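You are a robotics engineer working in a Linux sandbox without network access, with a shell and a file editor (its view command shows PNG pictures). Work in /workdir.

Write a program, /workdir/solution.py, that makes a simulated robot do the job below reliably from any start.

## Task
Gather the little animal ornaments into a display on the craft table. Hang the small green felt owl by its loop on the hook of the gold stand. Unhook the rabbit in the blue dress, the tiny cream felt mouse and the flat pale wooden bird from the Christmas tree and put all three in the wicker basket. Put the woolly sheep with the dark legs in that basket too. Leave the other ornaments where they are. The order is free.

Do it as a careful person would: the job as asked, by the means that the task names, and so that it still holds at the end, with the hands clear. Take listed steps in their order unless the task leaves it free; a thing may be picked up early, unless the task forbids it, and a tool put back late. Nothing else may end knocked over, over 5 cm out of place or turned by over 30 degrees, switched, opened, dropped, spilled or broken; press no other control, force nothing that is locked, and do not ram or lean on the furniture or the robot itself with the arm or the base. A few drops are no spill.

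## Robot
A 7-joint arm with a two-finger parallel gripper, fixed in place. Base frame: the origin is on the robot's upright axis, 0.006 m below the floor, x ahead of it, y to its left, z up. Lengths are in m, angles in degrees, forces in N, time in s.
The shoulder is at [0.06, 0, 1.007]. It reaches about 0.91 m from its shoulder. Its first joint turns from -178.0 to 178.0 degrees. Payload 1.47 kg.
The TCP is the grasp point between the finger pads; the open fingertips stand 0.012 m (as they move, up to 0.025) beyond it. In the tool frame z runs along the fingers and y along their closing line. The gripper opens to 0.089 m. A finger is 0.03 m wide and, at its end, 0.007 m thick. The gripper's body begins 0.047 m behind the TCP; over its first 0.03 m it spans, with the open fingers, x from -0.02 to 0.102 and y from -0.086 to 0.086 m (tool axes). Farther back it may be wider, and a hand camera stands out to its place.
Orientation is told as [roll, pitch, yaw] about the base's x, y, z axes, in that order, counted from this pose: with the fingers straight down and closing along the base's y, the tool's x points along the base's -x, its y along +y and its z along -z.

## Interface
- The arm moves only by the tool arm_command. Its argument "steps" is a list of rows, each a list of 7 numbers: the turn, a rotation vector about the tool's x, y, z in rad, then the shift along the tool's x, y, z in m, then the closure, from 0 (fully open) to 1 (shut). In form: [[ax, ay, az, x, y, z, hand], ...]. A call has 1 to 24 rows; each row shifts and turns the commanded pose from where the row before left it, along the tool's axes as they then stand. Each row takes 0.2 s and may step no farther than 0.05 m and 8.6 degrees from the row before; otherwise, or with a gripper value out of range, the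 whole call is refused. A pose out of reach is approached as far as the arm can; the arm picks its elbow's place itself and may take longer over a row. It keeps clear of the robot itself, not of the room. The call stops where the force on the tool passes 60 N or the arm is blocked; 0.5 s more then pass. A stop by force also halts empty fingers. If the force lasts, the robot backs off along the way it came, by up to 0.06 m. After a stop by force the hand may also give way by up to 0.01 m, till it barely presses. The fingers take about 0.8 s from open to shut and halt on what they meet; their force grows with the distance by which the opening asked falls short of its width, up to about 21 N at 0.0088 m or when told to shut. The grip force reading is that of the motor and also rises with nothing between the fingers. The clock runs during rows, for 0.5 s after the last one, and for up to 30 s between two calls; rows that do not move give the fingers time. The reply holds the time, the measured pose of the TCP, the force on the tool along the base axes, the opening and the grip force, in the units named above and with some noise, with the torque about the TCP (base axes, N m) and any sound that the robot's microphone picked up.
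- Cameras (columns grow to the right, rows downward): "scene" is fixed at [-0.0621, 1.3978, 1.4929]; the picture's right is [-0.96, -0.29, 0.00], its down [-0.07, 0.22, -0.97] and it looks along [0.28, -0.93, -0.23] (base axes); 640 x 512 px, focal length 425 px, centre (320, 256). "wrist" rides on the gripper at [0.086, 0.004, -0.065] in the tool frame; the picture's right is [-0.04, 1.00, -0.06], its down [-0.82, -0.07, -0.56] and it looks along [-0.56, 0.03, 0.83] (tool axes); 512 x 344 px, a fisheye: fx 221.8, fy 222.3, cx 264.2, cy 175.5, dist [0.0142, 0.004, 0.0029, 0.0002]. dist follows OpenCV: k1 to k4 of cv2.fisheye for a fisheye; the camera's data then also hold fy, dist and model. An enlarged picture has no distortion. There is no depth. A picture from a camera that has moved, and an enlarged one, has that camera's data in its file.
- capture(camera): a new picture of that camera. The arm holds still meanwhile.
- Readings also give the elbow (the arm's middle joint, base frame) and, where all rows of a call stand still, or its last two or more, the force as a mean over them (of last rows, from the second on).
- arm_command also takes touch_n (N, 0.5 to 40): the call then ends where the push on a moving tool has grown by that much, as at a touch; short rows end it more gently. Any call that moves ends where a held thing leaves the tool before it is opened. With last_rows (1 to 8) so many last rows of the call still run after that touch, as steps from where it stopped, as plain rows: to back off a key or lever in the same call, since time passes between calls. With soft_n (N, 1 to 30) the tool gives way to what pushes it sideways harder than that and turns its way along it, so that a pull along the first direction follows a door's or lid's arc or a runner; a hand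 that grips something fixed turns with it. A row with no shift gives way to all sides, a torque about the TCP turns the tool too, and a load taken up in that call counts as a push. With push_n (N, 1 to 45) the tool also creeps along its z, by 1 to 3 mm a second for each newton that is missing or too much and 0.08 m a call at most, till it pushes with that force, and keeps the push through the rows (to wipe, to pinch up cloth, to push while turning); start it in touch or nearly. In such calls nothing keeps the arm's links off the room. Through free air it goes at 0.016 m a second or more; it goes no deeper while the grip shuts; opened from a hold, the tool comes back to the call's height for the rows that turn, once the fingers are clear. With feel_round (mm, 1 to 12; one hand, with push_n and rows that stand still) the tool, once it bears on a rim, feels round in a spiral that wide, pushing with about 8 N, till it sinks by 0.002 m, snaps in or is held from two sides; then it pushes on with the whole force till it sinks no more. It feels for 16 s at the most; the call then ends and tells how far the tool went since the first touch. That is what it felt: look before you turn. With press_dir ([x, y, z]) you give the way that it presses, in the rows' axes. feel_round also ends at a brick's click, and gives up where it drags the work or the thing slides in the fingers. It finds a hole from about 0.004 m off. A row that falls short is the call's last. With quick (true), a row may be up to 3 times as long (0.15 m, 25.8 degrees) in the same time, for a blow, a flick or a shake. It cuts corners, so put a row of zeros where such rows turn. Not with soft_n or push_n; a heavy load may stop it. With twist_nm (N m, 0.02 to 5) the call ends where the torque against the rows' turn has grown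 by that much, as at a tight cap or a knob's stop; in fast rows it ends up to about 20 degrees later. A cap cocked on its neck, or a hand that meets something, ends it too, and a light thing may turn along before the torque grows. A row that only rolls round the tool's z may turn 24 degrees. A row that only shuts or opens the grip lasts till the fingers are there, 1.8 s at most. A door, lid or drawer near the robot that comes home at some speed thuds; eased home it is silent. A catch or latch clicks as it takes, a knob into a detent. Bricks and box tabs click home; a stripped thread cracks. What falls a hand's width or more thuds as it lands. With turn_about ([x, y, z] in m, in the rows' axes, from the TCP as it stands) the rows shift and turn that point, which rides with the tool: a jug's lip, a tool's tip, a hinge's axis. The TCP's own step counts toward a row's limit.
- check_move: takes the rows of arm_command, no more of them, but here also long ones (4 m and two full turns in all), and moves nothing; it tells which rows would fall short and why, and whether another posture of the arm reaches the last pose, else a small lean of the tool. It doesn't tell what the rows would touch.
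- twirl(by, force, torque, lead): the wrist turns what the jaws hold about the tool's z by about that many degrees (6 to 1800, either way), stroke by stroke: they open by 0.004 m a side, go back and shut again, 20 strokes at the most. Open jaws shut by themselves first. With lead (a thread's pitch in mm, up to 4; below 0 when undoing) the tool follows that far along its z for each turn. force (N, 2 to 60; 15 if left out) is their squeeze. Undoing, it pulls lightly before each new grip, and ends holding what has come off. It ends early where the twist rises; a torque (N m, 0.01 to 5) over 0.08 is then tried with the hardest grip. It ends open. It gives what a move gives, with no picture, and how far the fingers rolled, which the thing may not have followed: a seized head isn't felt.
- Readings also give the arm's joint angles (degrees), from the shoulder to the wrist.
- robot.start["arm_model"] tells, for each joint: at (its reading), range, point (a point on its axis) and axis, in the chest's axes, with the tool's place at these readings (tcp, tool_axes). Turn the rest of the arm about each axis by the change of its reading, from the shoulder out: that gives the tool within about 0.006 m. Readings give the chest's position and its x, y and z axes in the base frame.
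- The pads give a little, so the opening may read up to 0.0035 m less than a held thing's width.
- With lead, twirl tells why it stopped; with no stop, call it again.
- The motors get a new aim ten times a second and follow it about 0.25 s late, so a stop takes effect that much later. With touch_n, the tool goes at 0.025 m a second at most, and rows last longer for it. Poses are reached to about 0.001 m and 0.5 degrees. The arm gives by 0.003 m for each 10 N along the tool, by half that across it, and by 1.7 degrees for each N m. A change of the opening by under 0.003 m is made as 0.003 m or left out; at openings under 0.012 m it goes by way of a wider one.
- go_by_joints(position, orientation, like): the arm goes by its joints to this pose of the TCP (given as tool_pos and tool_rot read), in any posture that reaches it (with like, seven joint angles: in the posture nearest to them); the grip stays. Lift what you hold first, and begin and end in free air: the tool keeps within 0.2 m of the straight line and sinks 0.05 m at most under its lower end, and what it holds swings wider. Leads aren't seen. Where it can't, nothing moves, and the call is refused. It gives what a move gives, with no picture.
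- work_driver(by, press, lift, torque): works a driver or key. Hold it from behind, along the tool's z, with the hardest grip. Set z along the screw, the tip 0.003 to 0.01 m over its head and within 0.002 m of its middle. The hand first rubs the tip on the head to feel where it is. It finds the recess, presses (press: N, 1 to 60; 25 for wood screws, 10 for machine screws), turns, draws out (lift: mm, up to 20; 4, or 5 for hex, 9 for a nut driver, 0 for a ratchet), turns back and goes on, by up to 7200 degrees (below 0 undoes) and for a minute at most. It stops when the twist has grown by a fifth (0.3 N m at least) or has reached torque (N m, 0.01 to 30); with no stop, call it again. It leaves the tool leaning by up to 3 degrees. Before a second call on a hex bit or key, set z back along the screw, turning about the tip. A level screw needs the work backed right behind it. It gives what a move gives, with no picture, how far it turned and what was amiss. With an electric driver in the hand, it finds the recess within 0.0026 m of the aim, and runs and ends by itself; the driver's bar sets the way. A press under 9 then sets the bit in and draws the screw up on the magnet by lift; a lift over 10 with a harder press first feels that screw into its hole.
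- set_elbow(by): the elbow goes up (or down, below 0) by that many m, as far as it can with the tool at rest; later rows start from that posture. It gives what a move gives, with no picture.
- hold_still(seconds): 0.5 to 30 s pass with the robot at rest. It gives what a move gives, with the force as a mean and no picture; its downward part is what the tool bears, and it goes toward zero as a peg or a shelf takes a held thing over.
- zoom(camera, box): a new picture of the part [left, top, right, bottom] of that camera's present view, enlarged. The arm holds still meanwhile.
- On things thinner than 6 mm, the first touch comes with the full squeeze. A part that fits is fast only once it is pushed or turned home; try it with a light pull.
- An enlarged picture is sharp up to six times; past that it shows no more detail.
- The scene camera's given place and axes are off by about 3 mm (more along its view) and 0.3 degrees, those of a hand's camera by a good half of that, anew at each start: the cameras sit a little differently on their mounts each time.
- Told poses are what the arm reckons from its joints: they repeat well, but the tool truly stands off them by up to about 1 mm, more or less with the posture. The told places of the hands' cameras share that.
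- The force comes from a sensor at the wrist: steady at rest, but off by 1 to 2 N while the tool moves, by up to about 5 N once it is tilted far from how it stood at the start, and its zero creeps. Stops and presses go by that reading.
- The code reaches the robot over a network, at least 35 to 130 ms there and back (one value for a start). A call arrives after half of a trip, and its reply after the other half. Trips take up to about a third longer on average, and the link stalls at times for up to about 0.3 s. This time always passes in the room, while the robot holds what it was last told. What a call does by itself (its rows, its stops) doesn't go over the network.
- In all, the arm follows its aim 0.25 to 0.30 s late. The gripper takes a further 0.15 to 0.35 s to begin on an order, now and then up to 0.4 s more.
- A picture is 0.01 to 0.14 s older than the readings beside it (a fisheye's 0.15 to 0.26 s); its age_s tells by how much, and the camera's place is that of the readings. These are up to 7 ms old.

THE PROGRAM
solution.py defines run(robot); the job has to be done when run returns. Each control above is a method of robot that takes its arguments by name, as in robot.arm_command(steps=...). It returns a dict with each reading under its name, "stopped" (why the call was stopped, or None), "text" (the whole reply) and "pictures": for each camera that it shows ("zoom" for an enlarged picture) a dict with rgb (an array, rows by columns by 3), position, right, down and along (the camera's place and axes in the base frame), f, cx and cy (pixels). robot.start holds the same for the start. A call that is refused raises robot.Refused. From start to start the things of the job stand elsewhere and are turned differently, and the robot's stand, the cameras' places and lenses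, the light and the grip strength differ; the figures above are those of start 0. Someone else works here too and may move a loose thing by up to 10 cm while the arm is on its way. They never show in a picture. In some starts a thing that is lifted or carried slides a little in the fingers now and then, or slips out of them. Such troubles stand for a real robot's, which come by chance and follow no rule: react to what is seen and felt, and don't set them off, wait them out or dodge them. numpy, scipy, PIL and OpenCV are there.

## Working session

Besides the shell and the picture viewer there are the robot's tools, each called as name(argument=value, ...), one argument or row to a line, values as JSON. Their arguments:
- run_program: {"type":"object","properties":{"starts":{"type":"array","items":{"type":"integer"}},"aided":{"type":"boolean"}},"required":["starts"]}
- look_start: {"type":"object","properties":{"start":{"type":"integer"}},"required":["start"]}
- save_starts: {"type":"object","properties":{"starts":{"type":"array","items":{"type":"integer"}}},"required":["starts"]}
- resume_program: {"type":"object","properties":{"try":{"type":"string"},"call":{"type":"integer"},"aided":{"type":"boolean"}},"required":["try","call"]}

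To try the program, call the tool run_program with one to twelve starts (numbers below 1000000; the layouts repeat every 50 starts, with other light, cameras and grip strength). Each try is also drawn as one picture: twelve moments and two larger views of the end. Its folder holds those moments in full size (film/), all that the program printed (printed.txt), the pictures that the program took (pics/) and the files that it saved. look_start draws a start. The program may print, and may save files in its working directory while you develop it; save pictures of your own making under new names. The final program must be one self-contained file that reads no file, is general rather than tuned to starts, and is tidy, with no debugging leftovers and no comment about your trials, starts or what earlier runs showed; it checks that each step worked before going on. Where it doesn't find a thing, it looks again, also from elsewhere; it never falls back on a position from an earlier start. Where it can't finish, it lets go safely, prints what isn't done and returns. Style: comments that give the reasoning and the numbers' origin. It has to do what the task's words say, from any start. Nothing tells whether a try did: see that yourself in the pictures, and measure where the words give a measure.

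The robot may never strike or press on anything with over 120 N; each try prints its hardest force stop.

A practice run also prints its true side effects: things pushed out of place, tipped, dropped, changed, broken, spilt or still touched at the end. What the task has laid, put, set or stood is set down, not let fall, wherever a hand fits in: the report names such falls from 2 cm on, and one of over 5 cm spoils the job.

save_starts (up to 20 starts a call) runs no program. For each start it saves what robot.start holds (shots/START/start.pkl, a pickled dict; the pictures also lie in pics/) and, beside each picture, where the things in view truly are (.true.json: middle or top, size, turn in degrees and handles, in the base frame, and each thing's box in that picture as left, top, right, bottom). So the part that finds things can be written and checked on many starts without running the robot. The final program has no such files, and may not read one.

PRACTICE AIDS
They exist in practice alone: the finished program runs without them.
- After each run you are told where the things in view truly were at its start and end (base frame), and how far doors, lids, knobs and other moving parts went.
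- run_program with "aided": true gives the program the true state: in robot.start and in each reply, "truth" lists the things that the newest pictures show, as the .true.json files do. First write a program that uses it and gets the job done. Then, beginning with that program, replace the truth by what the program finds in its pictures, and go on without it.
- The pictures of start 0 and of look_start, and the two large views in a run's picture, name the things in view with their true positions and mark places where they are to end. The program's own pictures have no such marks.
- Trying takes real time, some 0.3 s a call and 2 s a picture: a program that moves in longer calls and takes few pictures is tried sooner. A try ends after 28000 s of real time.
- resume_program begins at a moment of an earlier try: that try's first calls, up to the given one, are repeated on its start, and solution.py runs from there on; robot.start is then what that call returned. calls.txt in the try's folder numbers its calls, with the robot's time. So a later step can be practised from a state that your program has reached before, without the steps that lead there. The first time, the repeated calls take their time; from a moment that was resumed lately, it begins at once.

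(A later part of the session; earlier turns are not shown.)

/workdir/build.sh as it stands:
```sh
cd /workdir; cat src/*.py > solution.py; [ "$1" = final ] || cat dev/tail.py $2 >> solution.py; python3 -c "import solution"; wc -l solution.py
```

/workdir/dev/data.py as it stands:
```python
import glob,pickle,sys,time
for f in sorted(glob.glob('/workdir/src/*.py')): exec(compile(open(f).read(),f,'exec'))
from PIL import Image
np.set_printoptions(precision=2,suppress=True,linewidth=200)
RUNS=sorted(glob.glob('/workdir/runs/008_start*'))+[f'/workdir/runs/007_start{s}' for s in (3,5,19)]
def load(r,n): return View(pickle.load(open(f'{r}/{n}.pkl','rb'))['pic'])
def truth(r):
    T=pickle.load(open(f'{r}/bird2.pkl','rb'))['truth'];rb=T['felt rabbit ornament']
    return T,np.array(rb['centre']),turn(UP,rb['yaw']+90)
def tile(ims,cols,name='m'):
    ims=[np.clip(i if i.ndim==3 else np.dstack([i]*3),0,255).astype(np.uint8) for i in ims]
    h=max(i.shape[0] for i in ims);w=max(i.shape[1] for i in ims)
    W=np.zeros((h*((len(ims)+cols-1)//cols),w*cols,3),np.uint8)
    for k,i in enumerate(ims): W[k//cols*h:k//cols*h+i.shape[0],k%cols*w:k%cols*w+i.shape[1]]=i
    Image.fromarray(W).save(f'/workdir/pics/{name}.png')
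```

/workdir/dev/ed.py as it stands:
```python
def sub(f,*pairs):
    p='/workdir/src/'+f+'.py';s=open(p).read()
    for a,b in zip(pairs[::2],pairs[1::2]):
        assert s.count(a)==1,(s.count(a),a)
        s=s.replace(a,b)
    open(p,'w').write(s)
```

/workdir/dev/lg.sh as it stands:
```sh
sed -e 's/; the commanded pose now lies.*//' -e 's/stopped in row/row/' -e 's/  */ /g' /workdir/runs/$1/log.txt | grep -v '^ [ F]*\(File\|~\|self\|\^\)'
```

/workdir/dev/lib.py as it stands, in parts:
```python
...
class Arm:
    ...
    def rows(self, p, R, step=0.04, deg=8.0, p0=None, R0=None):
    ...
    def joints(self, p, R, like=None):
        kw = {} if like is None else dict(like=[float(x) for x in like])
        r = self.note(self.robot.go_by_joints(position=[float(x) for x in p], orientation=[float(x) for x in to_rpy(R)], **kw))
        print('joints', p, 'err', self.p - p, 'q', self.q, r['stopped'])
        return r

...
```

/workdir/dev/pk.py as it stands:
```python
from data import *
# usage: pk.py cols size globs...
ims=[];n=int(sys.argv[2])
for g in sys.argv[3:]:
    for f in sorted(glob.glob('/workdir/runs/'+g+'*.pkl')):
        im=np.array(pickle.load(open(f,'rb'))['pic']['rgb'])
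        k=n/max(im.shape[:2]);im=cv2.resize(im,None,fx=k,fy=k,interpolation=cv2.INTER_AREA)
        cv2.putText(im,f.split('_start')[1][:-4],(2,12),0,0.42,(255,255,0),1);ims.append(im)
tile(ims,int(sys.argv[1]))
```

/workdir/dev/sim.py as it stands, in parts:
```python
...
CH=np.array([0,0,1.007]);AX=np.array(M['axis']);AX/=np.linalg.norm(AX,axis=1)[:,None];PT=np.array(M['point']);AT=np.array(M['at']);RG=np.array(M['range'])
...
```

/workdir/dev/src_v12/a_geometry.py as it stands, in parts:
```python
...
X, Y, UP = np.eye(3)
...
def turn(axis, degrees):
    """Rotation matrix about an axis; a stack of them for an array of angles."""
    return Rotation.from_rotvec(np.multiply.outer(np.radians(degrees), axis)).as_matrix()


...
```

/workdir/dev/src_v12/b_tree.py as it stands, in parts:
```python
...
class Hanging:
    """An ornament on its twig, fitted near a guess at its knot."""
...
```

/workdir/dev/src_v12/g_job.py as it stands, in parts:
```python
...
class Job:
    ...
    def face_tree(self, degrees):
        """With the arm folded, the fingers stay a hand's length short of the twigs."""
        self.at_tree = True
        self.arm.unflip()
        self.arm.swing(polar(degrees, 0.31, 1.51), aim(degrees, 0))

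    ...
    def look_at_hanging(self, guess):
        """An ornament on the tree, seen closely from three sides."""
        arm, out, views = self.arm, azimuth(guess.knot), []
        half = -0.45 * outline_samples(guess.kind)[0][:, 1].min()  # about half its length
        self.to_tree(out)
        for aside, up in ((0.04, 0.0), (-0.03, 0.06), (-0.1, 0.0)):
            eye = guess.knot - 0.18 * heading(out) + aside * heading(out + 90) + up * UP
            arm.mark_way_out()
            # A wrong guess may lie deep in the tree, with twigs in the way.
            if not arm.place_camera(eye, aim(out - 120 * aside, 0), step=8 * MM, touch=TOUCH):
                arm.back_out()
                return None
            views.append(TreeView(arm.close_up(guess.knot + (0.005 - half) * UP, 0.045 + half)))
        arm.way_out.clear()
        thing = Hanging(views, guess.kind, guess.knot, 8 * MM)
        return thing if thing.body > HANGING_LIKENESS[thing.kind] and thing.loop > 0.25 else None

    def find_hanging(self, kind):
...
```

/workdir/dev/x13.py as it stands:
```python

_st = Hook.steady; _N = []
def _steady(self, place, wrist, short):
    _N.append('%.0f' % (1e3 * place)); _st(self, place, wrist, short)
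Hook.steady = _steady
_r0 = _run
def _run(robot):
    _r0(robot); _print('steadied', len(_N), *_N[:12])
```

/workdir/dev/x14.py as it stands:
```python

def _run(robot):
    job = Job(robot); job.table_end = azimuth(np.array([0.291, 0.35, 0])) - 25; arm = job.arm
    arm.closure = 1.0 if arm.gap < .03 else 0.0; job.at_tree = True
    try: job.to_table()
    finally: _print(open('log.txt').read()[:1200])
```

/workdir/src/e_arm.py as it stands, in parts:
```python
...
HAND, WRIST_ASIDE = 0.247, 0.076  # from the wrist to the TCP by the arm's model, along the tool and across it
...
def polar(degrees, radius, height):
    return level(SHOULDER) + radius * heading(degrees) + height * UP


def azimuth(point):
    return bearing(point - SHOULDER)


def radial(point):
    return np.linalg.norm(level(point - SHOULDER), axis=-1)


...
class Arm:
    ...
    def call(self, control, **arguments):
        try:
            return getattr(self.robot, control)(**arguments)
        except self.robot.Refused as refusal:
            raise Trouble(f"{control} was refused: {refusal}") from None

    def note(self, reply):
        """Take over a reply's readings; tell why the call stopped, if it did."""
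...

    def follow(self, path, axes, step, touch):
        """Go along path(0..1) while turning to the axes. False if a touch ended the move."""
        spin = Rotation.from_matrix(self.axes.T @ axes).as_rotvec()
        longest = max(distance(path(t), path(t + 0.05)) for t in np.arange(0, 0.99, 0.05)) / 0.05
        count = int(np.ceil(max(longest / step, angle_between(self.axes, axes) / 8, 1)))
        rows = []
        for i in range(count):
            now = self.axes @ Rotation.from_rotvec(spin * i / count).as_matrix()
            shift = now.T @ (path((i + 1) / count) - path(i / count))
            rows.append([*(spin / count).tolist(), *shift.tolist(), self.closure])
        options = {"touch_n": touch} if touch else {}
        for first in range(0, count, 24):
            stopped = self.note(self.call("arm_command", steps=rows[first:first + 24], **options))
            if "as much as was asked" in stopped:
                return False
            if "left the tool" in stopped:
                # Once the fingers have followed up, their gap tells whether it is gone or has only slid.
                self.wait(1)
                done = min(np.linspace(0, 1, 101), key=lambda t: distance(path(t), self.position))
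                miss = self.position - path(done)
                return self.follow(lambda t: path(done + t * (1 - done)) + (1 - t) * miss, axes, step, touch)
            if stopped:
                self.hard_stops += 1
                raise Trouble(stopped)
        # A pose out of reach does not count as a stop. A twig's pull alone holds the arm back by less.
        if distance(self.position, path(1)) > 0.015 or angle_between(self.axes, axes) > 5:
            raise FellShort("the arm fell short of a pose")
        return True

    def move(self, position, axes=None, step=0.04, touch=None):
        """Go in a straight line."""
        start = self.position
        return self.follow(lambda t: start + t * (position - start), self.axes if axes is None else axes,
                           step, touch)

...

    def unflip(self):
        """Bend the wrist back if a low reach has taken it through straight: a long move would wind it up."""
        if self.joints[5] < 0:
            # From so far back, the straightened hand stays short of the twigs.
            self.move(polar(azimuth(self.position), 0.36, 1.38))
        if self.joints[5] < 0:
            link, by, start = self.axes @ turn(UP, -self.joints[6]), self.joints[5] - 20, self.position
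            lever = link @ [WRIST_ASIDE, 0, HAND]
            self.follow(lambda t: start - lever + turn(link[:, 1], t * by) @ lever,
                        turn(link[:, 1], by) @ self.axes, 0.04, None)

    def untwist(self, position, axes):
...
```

resume_program(
  try="094_start465",
  call=143,
)

```text
start 465: the program ran to its end; ended at 272 s after 8 calls; force stops 0; side effects: bird wood is still touched; picture: runs/108_start465/film.png
truly, at the start (base frame, m): felt owl ornament middle [0.431, 0.313, 0.765], turned 46.0 degrees; display stand hook top [0.553, 0.463, 1.054], turned -117.0 degrees; wooden bird ornament middle [0.568, -0.226, 1.382], turned -45.0 degrees; wicker basket middle [0.152, 0.501, 0.799], turned 50.0 degrees; felt rabbit ornament middle [0.626, -0.288, 1.581], turned -45.0 degrees; felt mouse ornament middle [0.603, -0.209, 1.509], turned -45.0 degrees; felt sheep ornament middle [0.366, 0.208, 0.764], turned 47.0 degrees; large lace bow middle [0.477, -0.328, 1.118], turned -45.0 degrees; teal paper honeycomb ball middle [0.732, -0.006, 1.294], turned -45.0 degrees; large ribbon bow middle [0.5, -0.407, 1.23], turned -45.0 degrees; pink paper honeycomb drop middle [0.537, -0.4, 1.055], turned -45.0 degrees; knitted skate ornament middle [0.564, -0.456, 1.317], turned -45.0 degrees; mint bauble middle [0.689, -0.169, 1.576], turned -45.0 degrees; bauble middle [0.744, 0.156, 1.035], turned -45.0 degrees; large bead garland middle [0.692, -0.42, 1.214]
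truly, at the end (base frame, m): felt owl ornament middle [0.431, 0.313, 0.765], turned 46.0 degrees; display stand hook top [0.553, 0.463, 1.054], turned -117.0 degrees; wooden bird ornament middle [0.302, 0.367, 1.213], turned 142.0 degrees; wicker basket middle [0.152, 0.502, 0.799], turned 50.0 degrees; felt rabbit ornament middle [0.626, -0.288, 1.581], turned -45.0 degrees; felt mouse ornament middle [0.152, 0.544, 0.772], turned -170.0 degrees; felt sheep ornament middle [0.106, 0.52, 0.772], turned -44.0 degrees
3 unflip:840 t259 [ 0.377 -0.172  1.38 ] [ -28  -45   -9  114 -152  -25  148] [ 1.7 -0.3  1. ] 0.0048 26.1
4 unflip:844 t261 [ 0.319 -0.26   1.547] [ -22  -46  -12  114 -151   21  143] [ 1.5 -0.3  0.5] 0.0048 26.3
5 face_tree:1228 t264 [ 0.332 -0.149  1.509] [  8 -58 -11 116 -53  39  36] [ 1.4 -0.3  0.7] 0.0048 26.5
6 pass_gate:1222 t267 [0.366 0.189 1.5  ] [ 52 -46  -8 109 -26  39  17] [ 1.7 -0.4  1.2] 0.0048 26.0
7 to_table:1239 t271 [0.293 0.351 1.22 ] [ 64  -4  -7  78  -1 105   0] [ 0.1 -0.2  0.2] 0.0048 26.4
8 untwist:850 t272 [0.291 0.351 1.221] [ 64  -4  -7  78  -1 105   0] [ 0.1 -0.1  0.3] 0.0048 26.7
```

```bash
cd /workdir/dev; python3 - <<'E'
from ed import *
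sub('e_arm','''    def follow(self, path, axes, step, touch):
''','''    def follow(self, path, axes, step=0.04, touch=None, **options):
''','''        options = {"touch_n": touch} if touch else {}
        for first in range(0, count, 24):
            stopped = self.note(self.call("arm_command", steps=rows[first:first + 24], **options))
''','''        if touch:
            options["touch_n"] = touch
        for first in range(0, count, 24):
            stopped = self.note(self.call("arm_command", steps=rows[first:first + 24], **options))
''','''                return self.follow(lambda t: path(done + t * (1 - done)) + (1 - t) * miss, axes, step, touch)
''','''                return self.follow(lambda t: path(done + t * (1 - done)) + (1 - t) * miss, axes, step, **options)
''','''            self.follow(lambda t: start - lever + turn(link[:, 1], t * by) @ lever,
                        turn(link[:, 1], by) @ self.axes, 0.04, None)
''','''            # In a plain call the arm swings its elbow to avoid a straight wrist; in a soft one it does not.
            self.follow(lambda t: start - lever + turn(link[:, 1], t * by) @ lever,
                        turn(link[:, 1], by) @ self.axes, soft_n=30)
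''')
E
cd ..; sed -i 's/\[:1200\]/[:500]/' dev/x14.py; sh build.sh dev dev/x14.py
```

```text
1746 solution.py
```

resume_program(
  try="094_start465",
  call=143,
)

```text
start 465: the program ran to its end; ended at 266 s after 5 calls; force stops 0; side effects: bird wood is still touched; picture: runs/109_start465/film.png
truly, at the start (base frame, m): felt owl ornament middle [0.431, 0.313, 0.765], turned 46.0 degrees; display stand hook top [0.553, 0.463, 1.054], turned -117.0 degrees; wooden bird ornament middle [0.568, -0.226, 1.382], turned -45.0 degrees; wicker basket middle [0.152, 0.501, 0.799], turned 50.0 degrees; felt rabbit ornament middle [0.626, -0.288, 1.581], turned -45.0 degrees; felt mouse ornament middle [0.603, -0.209, 1.509], turned -45.0 degrees; felt sheep ornament middle [0.366, 0.208, 0.764], turned 47.0 degrees; large lace bow middle [0.477, -0.328, 1.118], turned -45.0 degrees; teal paper honeycomb ball middle [0.732, -0.006, 1.294], turned -45.0 degrees; large ribbon bow middle [0.5, -0.407, 1.23], turned -45.0 degrees; pink paper honeycomb drop middle [0.537, -0.4, 1.055], turned -45.0 degrees; knitted skate ornament middle [0.564, -0.456, 1.317], turned -45.0 degrees; mint bauble middle [0.689, -0.169, 1.576], turned -45.0 degrees; bauble middle [0.744, 0.156, 1.035], turned -45.0 degrees; large bead garland middle [0.692, -0.42, 1.214]
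truly, at the end (base frame, m): felt owl ornament middle [0.431, 0.313, 0.765], turned 46.0 degrees; display stand hook top [0.553, 0.463, 1.054], turned -117.0 degrees; wooden bird ornament middle [0.29, -0.269, 1.505], turned -53.0 degrees; wicker basket middle [0.152, 0.502, 0.799], turned 50.0 degrees; felt rabbit ornament middle [0.626, -0.288, 1.581], turned -45.0 degrees; felt mouse ornament middle [0.152, 0.544, 0.772], turned -170.0 degrees; felt sheep ornament middle [0.106, 0.52, 0.772], turned -44.0 degrees; large ribbon bow middle [0.5, -0.407, 1.23], turned -45.0 degrees; knitted skate ornament middle [0.564, -0.456, 1.317], turned -45.0 degrees; mint bauble middle [0.689, -0.169, 1.576], turned -45.0 degrees; large lace bow middle [0.477, -0.328, 1.118], turned -45.0 degrees; felt bird ornament middle [0.675, -0.274, 1.702], turned -45.0 degrees
3 unflip:841 t259 [ 0.376 -0.171  1.38 ] [-87 -45   8 123 -92 -58 104] [ 1.3 -0.5  1.1] 0.0048 26.1
4 unflip:846 t262 [ 0.15  -0.393  1.454] [-105  -48   14  123  -81    8  101] [ 0.5 -0.1 -0.2] 0.0048 26.3
5 face_tree:1230 t266 [ 0.288 -0.264  1.485] [-81 -57  20 126  47  11 -26] [ 1.  -0.3  0.3] 0.0048 26.5 out of reach, approached as far as the arm can: row 6 (row 6: the arm would meet the robot's body; short by 0.009 m and 2.0 degrees) the forearm leant on something, up to 28 N

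ithin_reach(position, axes), step, touch)
           ~~~~~~~~~~~^^^^^^^^^^^^^^^^^^^^^^^^^^^^^^^^^^^^^^^^^^^^^^^^^^^^^^^^^^^^^^^^^^^^^^^^^^^^^^^^^^^^^^^^^^
  File "solution.py", line 776, in follow
    raise FellShort("the arm fell short of a pose")
<run_path>.FellShort: the arm fell short of a pose
```

resume_program(
  try="094_start501",
  call=122,
)

```text
start 501: the program ran to its end; ended at 247 s after 8 calls; force stops 0; side effects: none; picture: runs/110_start501/film.png
truly, at the start (base frame, m): felt owl ornament middle [0.468, 0.384, 0.77], turned 44.0 degrees; display stand hook top [0.575, 0.567, 1.058], turned -122.0 degrees; wicker basket middle [0.232, 0.564, 0.805], turned -59.0 degrees; felt rabbit ornament middle [0.643, -0.223, 1.586], turned -47.0 degrees; felt mouse ornament middle [0.623, -0.143, 1.514], turned -47.0 degrees; felt sheep ornament middle [0.4, 0.281, 0.769], turned 45.0 degrees; large lace bow middle [0.492, -0.258, 1.123], turned -47.0 degrees; large ribbon bow middle [0.512, -0.338, 1.235], turned -47.0 degrees; pink paper honeycomb drop middle [0.55, -0.332, 1.06], turned -47.0 degrees; teal paper honeycomb ball middle [0.758, 0.054, 1.299], turned -47.0 degrees
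truly, at the end (base frame, m): felt owl ornament middle [0.468, 0.384, 0.77], turned 44.0 degrees; display stand hook top [0.575, 0.567, 1.058], turned -122.0 degrees; wicker basket middle [0.232, 0.564, 0.805], turned -59.0 degrees; felt rabbit ornament middle [0.643, -0.223, 1.586], turned -47.0 degrees; felt mouse ornament middle [0.227, 0.541, 0.777], turned -89.0 degrees; felt sheep ornament middle [0.263, 0.58, 0.777], turned 121.0 degrees
truly, parts that move: right table drawer slides from 0 (shut) to 320 (open) mm: 0 at the start, 0 to 0 on the way, 0 at the end; green fold-out ornament cover turns from 0 (shut) to 355 (open) degrees: -0 at the start, -0 to -0 on the way, -0 at the end
3 unflip:841 t236 [ 0.375 -0.173  1.38 ] [ -25  -36  -27  114 -115  -46  103] [-0.5 -0.4 -0.1] 0.0888 0.1
4 unflip:846 t238 [ 0.28  -0.429  1.439] [ -19  -38  -30  115 -116   23  101] [-0.6  0.  -0.4] 0.0888 0.0
5 face_tree:1230 t240 [ 0.333 -0.149  1.511] [  7 -58 -10 116 -52  39  35] [-0.5  0.1 -0.1] 0.0888 0.1
6 pass_gate:1224 t243 [0.367 0.188 1.502] [ 52 -46  -8 108 -25  39  17] [-0.3  0.2 -0.2] 0.0888 0.2
7 to_table:1241 t246 [0.292 0.35  1.219] [ 64  -4  -7  79  -1 105   0] [-0.2 -0.5 -0.
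```

```bash
cd /workdir; ls runs/109_start465/film | tail -5; cat runs/109_start465/calls.txt | tail -3 | cut -c1-300
```

```text
07_257s.png
08_257s.png
09_266s.png
10_266s.png
11_266s.png
146 259.4 s arm_command
147 262.1 s arm_command
148 265.9 s arm_command
```

View /workdir/runs/109_start465/film.png

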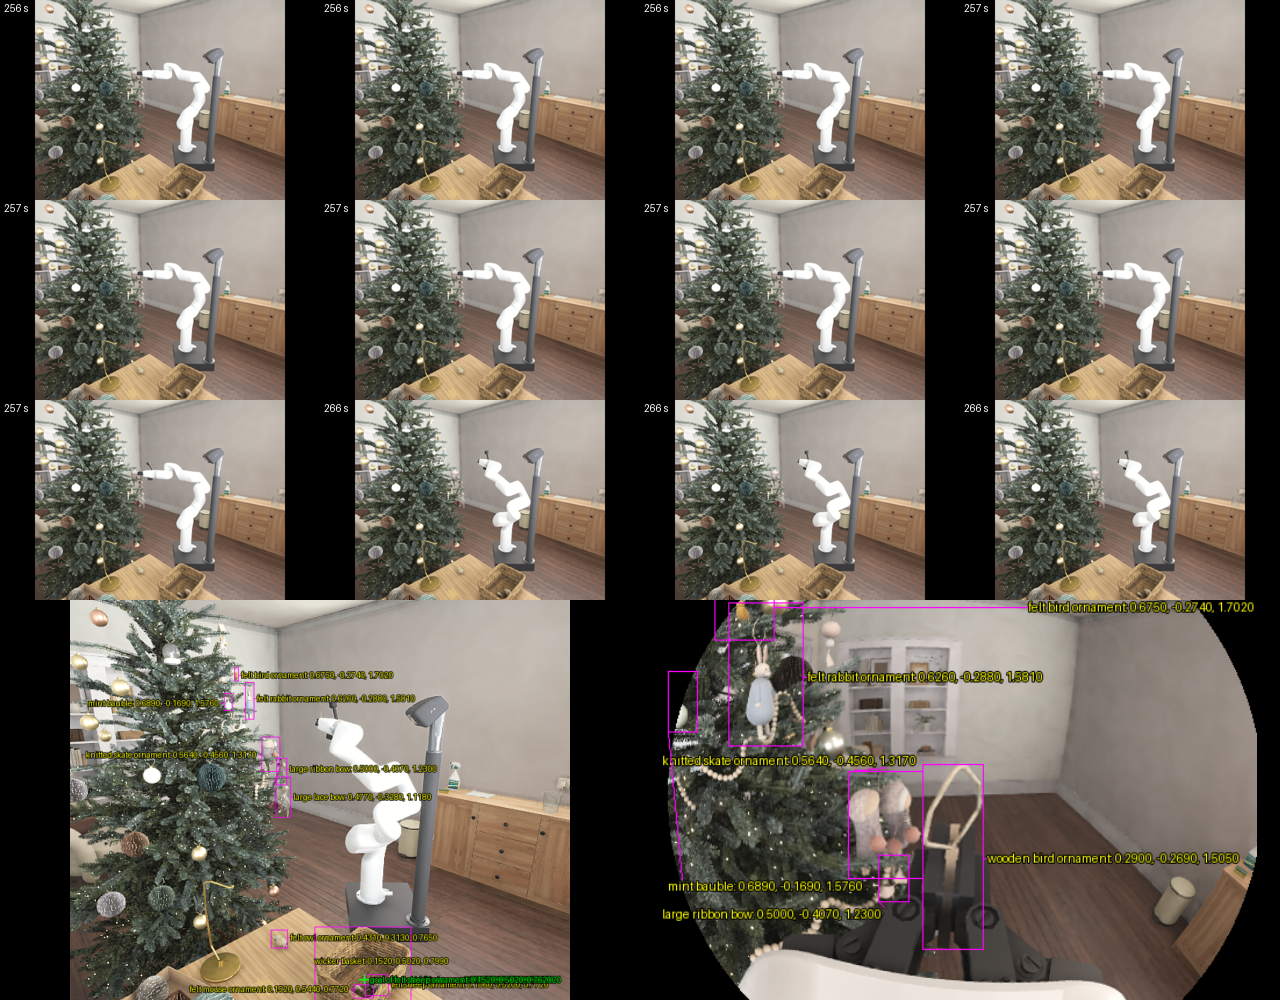

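```bash
cd /workdir; grep -H "leant" runs/*/log.txt | sed 's/  */ /g' | cut -c1-220 | tail -20; echo; grep -l "robot's body" runs/*/log.txt | tail
```

```text
runs/025_start107/log.txt:508 to_table:919 t941 [ 0.486 -0.076 1.182] [ -2 -2 -12 84 8 102 10] [3.9 5.8 0.9] 0.0888 0.2 the wrist leant on something, up to 14 N stops so far: 24, the hardest at 176 N stopped in row 3: th
runs/025_start107/log.txt:509 to_table:919 t942 [ 0.484 -0.076 1.182] [ -2 -2 -12 83 8 102 10] [0.9 0.2 1.4] 0.0888 0.2 the wrist leant on something, up to 30 N stops so far: 25, the hardest at 176 N stopped in row 3: th
runs/025_start107/log.txt:510 to_table:919 t943 [ 0.484 -0.076 1.183] [ -2 -2 -12 83 8 102 10] [1.7 5.4 1.3] 0.0888 0.1 the wrist leant on something, up to 13 N stops so far: 26, the hardest at 176 N stopped in row 3: th
runs/032_start157/log.txt:42 _run:1503 t72 [0.382 0.242 0.794] [ 18 15 4 132 40 55 -51] [ 0.2 0. -0.5] 0.0 17.7 the wrist leant on something, up to 21 N
runs/032_start168/log.txt:42 _run:1503 t74 [0.454 0.305 0.832] [ -6 34 36 104 12 65 -36] [-0.3 0.2 0.3] 0.0 16.9 the forearm leant on something, up to 29 N stops so far: 1 stopped in row 7: the arm was blocked; the comma
runs/032_start168/log.txt:43 to_table:981 t77 [0.283 0.355 1.221] [ 2 -7 51 79 5 105 -4] [ 0.1 0.2 -0.2] 0.0 17.1 the forearm leant on something, up to 7 N stops so far: 1
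runs/033_start166/log.txt:95 hang_owl:1357 t164 [0.474 0.541 0.998] [ 76 49 -17 108 30 -71 0] [ 0.8 -0.5 0.6] 0.0548 0.0 the forearm leant on something, up to 33 N hardest press of base, trunk or arm so far: 32 N
runs/033_start166/log.txt:98 look_at_basket:1064 t169 [0.175 0.478 1.002] [-22 45 101 122 -19 52 10] [-0.1 -0.2 0.6] 0.0548 0.1 the forearm leant on something, up to 48 N heard: thud hardest press of base, trunk or arm s
runs/064_start453/log.txt:503 held:1700 t907 [0.709 0.044 1.016] [-71 93 94 103 -22 35 -71] [0.2 1.2 0.3] 0.0164 27.5 the forearm leant on something, up to 19 N stops so far: 1 stopped in row 7: the arm was blocked (fore
runs/074_start453/log.txt:13 _run:1751 t426 [ 0.696 -0.056 0.995] [ 8 36 -33 121 -36 -68 32] [1.5 1.5 1.2] 0.0 22.6 the forearm leant on something, up to 56 N hardest press of base, trunk or arm so far: 35 N stops so far
runs/078_start453/log.txt:243 _run:1779 t659 [ 0.744 -0.049 1. ] [ 10 40 -32 111 -32 -63 35] [1.2 1.7 1.1] 0.0448 0.0 the forearm leant on something, up to 17 N stops so far: 1 stopped in row 2: the arm was blocked; the 
runs/083_start460/log.txt:107 _release:1720 t206 [0.523 0.693 1.015] [ 39 61 13 61 -56 -30 36] [-0.2 0.3 0.2] 0.0 20.7 the forearm leant on something, up to 32 N stops so far: 1 stopped in row 3: the arm was blocked; the
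runs/083_start465/log.txt:158 _release:1720 t290 [0.57 0.398 0.99 ] [ 31 38 -14 112 -50 -67 30] [ 1.6 -0.5 0.6] 0.0 22.6 the forearm leant on something, up to 59 N stops so far: 1 stopped in row 2: the arm was blocked; t
runs/083_start465/log.txt:159 to_table:1195 t294 [0.405 0.352 1.018] [ 52 6 -6 160 0 -69 1] [ 1.7 -0.2 1.2] 0.0 22.7 the forearm leant on something, up to 10 N stops so far: 1
runs/109_start465/log.txt:5 face_tree:1230 t266 [ 0.288 -0.264 1.485] [-81 -57 20 126 47 11 -26] [ 1. -0.3 0.3] 0.0048 26.5 out of reach, approached as far as the arm can: row 6 (row 6: the arm would meet the robot's bod

runs/009_start50/log.txt
runs/025_start116/log.txt
runs/032_start161/log.txt
runs/035_start215/log.txt
runs/097_start506/log.txt
runs/109_start465/log.txt
```

```bash
cd /workdir; sh dev/lg.sh 097_start506 | grep -B2 -A3 "robot's body" | grep -v FIT| cut -c1-260; cat > dev/t_j3.py <<'E'
from sim import *
import glob
def elbow(q):
    R=np.eye(3);t=np.zeros(3);d=np.radians(q-AT)
    for i in range(3):
        Ri=cv2.Rodrigues(AX[i]*d[i])[0];t=t+R@(PT[i]-Ri@PT[i]);R=R@Ri
    return R@PT[3]+t+CH
if __name__=='__main__':
  import matplotlib; matplotlib.use('Agg')
  import matplotlib.pyplot as plt
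E
python3 -c "import matplotlib" ; cd dev; python3 - <<'E'
from t_j3 import *
im=np.full((700,700,3),255,np.uint8)
def px(p): return (int(350-p[1]*1000),int(350-(p[0]-.06)*1000))
for f in sorted(glob.glob('/workdir/runs/0[6-9]*/log.txt')+glob.glob('/workdir/runs/1*/log.txt')):
    for l in open(f):
        m=re.match(r'(\d+) (\w+):\d+ t\d+ \[(.*?)\] \[(.*?)\] (.*)',l)
        if m:
            q=np.array(m[4].split(),float);e=elbow(q)
            c={'draw':(0,160,0),'face_tree':(255,0,0),'look_at_hanging':(0,160,255),'survey_tree':(255,0,255)}.get(m[2],(170,170,170))
            r=1
            if '465' in f and m[2] in('draw','face_tree','unflip','pass_gate'): c=(0,0,255)
            if '/108' in f: c=(0,0,0);r=4
            if 'leant' in l and '/109' in f: r=6
            cv2.circle(im,px(e),r,c,-1)
cv2.circle(im,px([-.1,.17]),30,(0,0,0),1);cv2.circle(im,px([.06,0]),5,(0,0,0),1)
cv2.imwrite('../pics/m.png',im)
E
```

```text
109 approach:1081 t180 [0.26 0.263 0.924] [-80 46 135 154 -39 56 30] [0.5 0.3 0.2] 0.0176 27.9 stops so far: 1, the hardest at 89 N
110 raise_elbow:834 t181 [0.261 0.263 0.924] [-104 35 157 156 -18 48 14] [ 0.4 0. -0.3] 0.0176 27.8 out of reach, approached as far as the arm can: row 1 stops so far: 1, the hardest at 89 N
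111 approach:1084 t184 [0.288 0.301 1.029] [ -94 67 130 172 -146 27 105] [ 0. 0.2 -0.2] 0.0176 27.2 out of reach, approached as far as the arm can: row 9 (row 9: the arm would meet the robot's body; short by 0.007 m and 4.0 degrees) stops so far: 1, the hardes
112 approach:1086 t186 [0.368 0.349 1.045] [ -58 72 94 131 -160 -13 85] [ 0.6 0.7 -0.6] 0.0176 27.5 stops so far: 1, the hardest at 89 N
113 approach:1088 t190 [0.374 0.427 1.034] [ -42 75 90 125 -154 -4 76] [ 0. 0.1 -0.1] 0.0176 27.9 stops so far: 1, the hardest at 89 N
 OFFSET [2.7 0. 0.7] 0.88Traceback (most recent call last):
  File "<string>", line 1, in <module>
    import matplotlib
ModuleNotFoundError: No module named 'matplotlib'
```

View /workdir/pics/m.png

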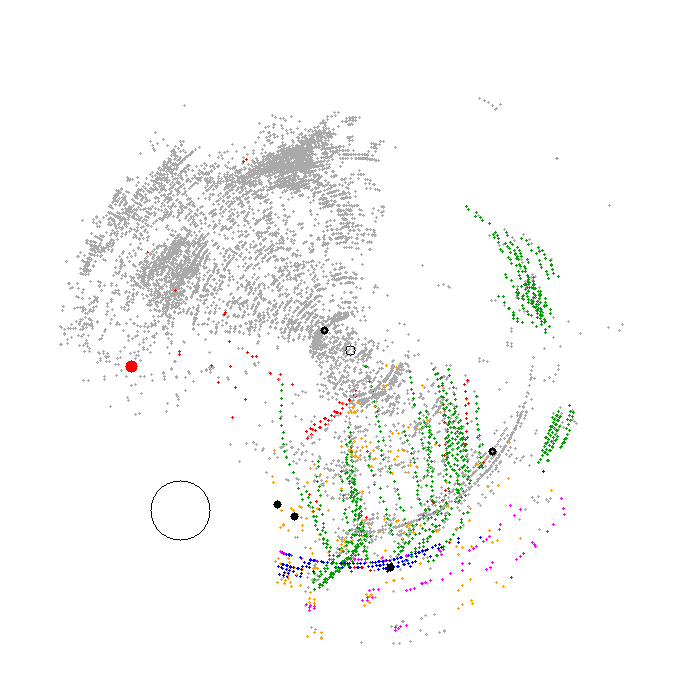

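```bash
cd /workdir/dev; python3 - <<'E'
from ed import *
sub('e_arm','''    def follow(self, path, axes, step=0.04, touch=None, **options):
''','''    def follow(self, path, axes, step=0.04, touch=None):
''','''        if touch:
            options["touch_n"] = touch
''','''        options = {"touch_n": touch} if touch else {}
''','''(1 - t) * miss, axes, step, **options)
''','''(1 - t) * miss, axes, step, touch)
''','''            # In a plain call the arm swings its elbow to avoid a straight wrist; in a soft one it does not.
            self.follow(lambda t: start - lever + turn(link[:, 1], t * by) @ lever,
                        turn(link[:, 1], by) @ self.axes, soft_n=30)
''','''            self.follow(lambda t: start - lever + turn(link[:, 1], t * by) @ lever, turn(link[:, 1], by) @ self.axes)
''','''            # From so far back, the straightened hand stays short of the twigs.
            self.move(polar(azimuth(self.position), 0.36, 1.38))
''','''            # Straightened, the hand reaches 5 cm farther. Any farther back, the elbow would get to the mast.
            self.move(polar(azimuth(self.position), radial(self.position) - 0.05, 1.38))
''')
sub('g_job','''        arm.way_out.clear()
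        thing = Hanging(views''','''        arm.way_out.clear()
        if arm.flipped():
            self.face_tree(out)
        thing = Hanging(views''')
s=open('/workdir/src/e_arm.py').read()
s=s.replace('''    def unflip(self):
        """Bend the wrist back if a low reach has taken it through straight: a long move would wind it up."""
''','''    def flipped(self):
        """Whether the wrist has passed through straight, as it may in a low, level reach."""
        return self.joints[5] < 0

    def unflip(self):
        """Bend a flipped wrist back about its own joint; a long move would wind it up."""
''').replace("if self.joints[5] < 0:","if self.flipped():")
s=s.replace('''            link, by, start = self.axes @ turn(UP, -self.joints[6]), self.joints[5] - 20, self.position
            lever = link @ [WRIST_ASIDE, 0, HAND]
            self.follow(lambda t: start - lever + turn(link[:, 1], t * by) @ lever, turn(link[:, 1], by) @ self.axes)
''','''            link, by = self.axes @ turn(UP, -self.joints[6]), self.joints[5] - 20
            joint, lever = link[:, 1], link @ [WRIST_ASIDE, 0, HAND]
            wrist = self.position - lever
            self.follow(lambda t: wrist + turn(joint, t * by) @ lever, turn(joint, by) @ self.axes)
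''')
open('/workdir/src/e_arm.py','w').write(s)
E
cd ..; sh build.sh dev dev/x13.py; sh dev/lg.sh 097_start506 | grep -v FIT| grep -B12 -A6 -m1 "hardest at 89" | cut -c1-230
```

```text
1752 solution.py
54 caught:1120 t77 [0.526 0.561 1.039] [ 43 34 14 108 15 -46 -17] [-0.3 0.3 -0.3] 0.0166 28.3
55 caught:1123 t83 [0.523 0.562 1.017] [ 44 37 14 108 14 -49 -17] [0.3 0.4 0.2] 0.0166 27.6
56 thread:1105 t84 [0.519 0.558 1.021] [ 44 36 14 110 14 -49 -16] [-0.1 0.3 -0.2] 0.0166 27.6
57 thread:1105 t85 [0.521 0.557 1.041] [ 44 33 14 109 16 -46 -18] [ 0.1 0.3 -2.9] 0.0166 28.3
58 thread:1105 t86 [0.512 0.565 1.046] [ 45 33 14 109 17 -46 -18] [-0.3 0.6 -1.8] 0.0166 28.2
59 thread:1105 t87 [0.502 0.573 1.05 ] [ 47 33 14 109 20 -46 -20] [-0.3 0.4 -1.9] 0.0166 27.8
60 thread:1105 t88 [0.49 0.582 1.05 ] [ 50 33 14 108 24 -46 -22] [-0.1 0.5 -2.7] 0.0166 28.5
61 thread:1105 t89 [0.499 0.596 1.03 ] [ 45 37 16 106 12 -44 -16] [-0.4 0. 0. ] 0.0166 28.1
 OFFSET [-14.9 10.5 -3.8] 0.68
PRINT The owl: the hook is no longer where it was seen.
63 to_table:1246 t91 [0.451 0.535 1.041] [ 42 25 18 125 11 -52 -13] [ 0. 0.6 -2.7] 0.0166 27.8
64 to_table:1246 t93 [0.427 0.462 1.032] [ 35 17 18 141 1 -60 -5] [ 0. 0.4 -0.2] 0.0166 27.8
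65 to_table:1246 t96 [0.406 0.437 0.982] [ 34 2 19 120 -2 36 2] [-0.3 0.2 3.4] 0.0154 23.7 stops so far: 1, the hardest at 89 N row 10: the force on the tool passed its limit at 89 N (the readings are from after the stop); the com
PRINT On the way back: row 10: the force on the tool passed its limit at 89 N (the readings are from after the stop); the commanded pose is now the measured one.
66 to_table:1253 t98 [0.25 0.374 1.219] [ 38 -5 24 79 2 105 -1] [0.2 0.4 0. ] 0.0125 25.2 stops so far: 1, the hardest at 89 N
67 untwist:845 t100 [0.252 0.373 1.22 ] [ 55 -4 8 79 1 105 0] [ 0.4 0.1 -0.1] 0.0125 25.2 stops so far: 1, the hardest at 89 N
68 set_down:1508 t102 [0.251 0.373 1.22 ] [ 61 -30 2 115 1 66 -1] [0.1 0. 0.1] 0.0125 25.2 stops so far: 1, the hardest at 89 N
70 set_down:1511 t106 [-0.01 0.671 0.938] [ 90 47 12 54 -9 80 -86] [0.3 0. 0.2] 0.0125 24.7 stops so far: 1, the hardest at 89 N
71 set_down:1513 t111 [-0.01 0.671 0.82 ] [ 88 51 12 67 -10 63 -85] [0.2 0.4 0. ] 0.0125 25.7 stops so far: 1, the hardest at 89 N
```

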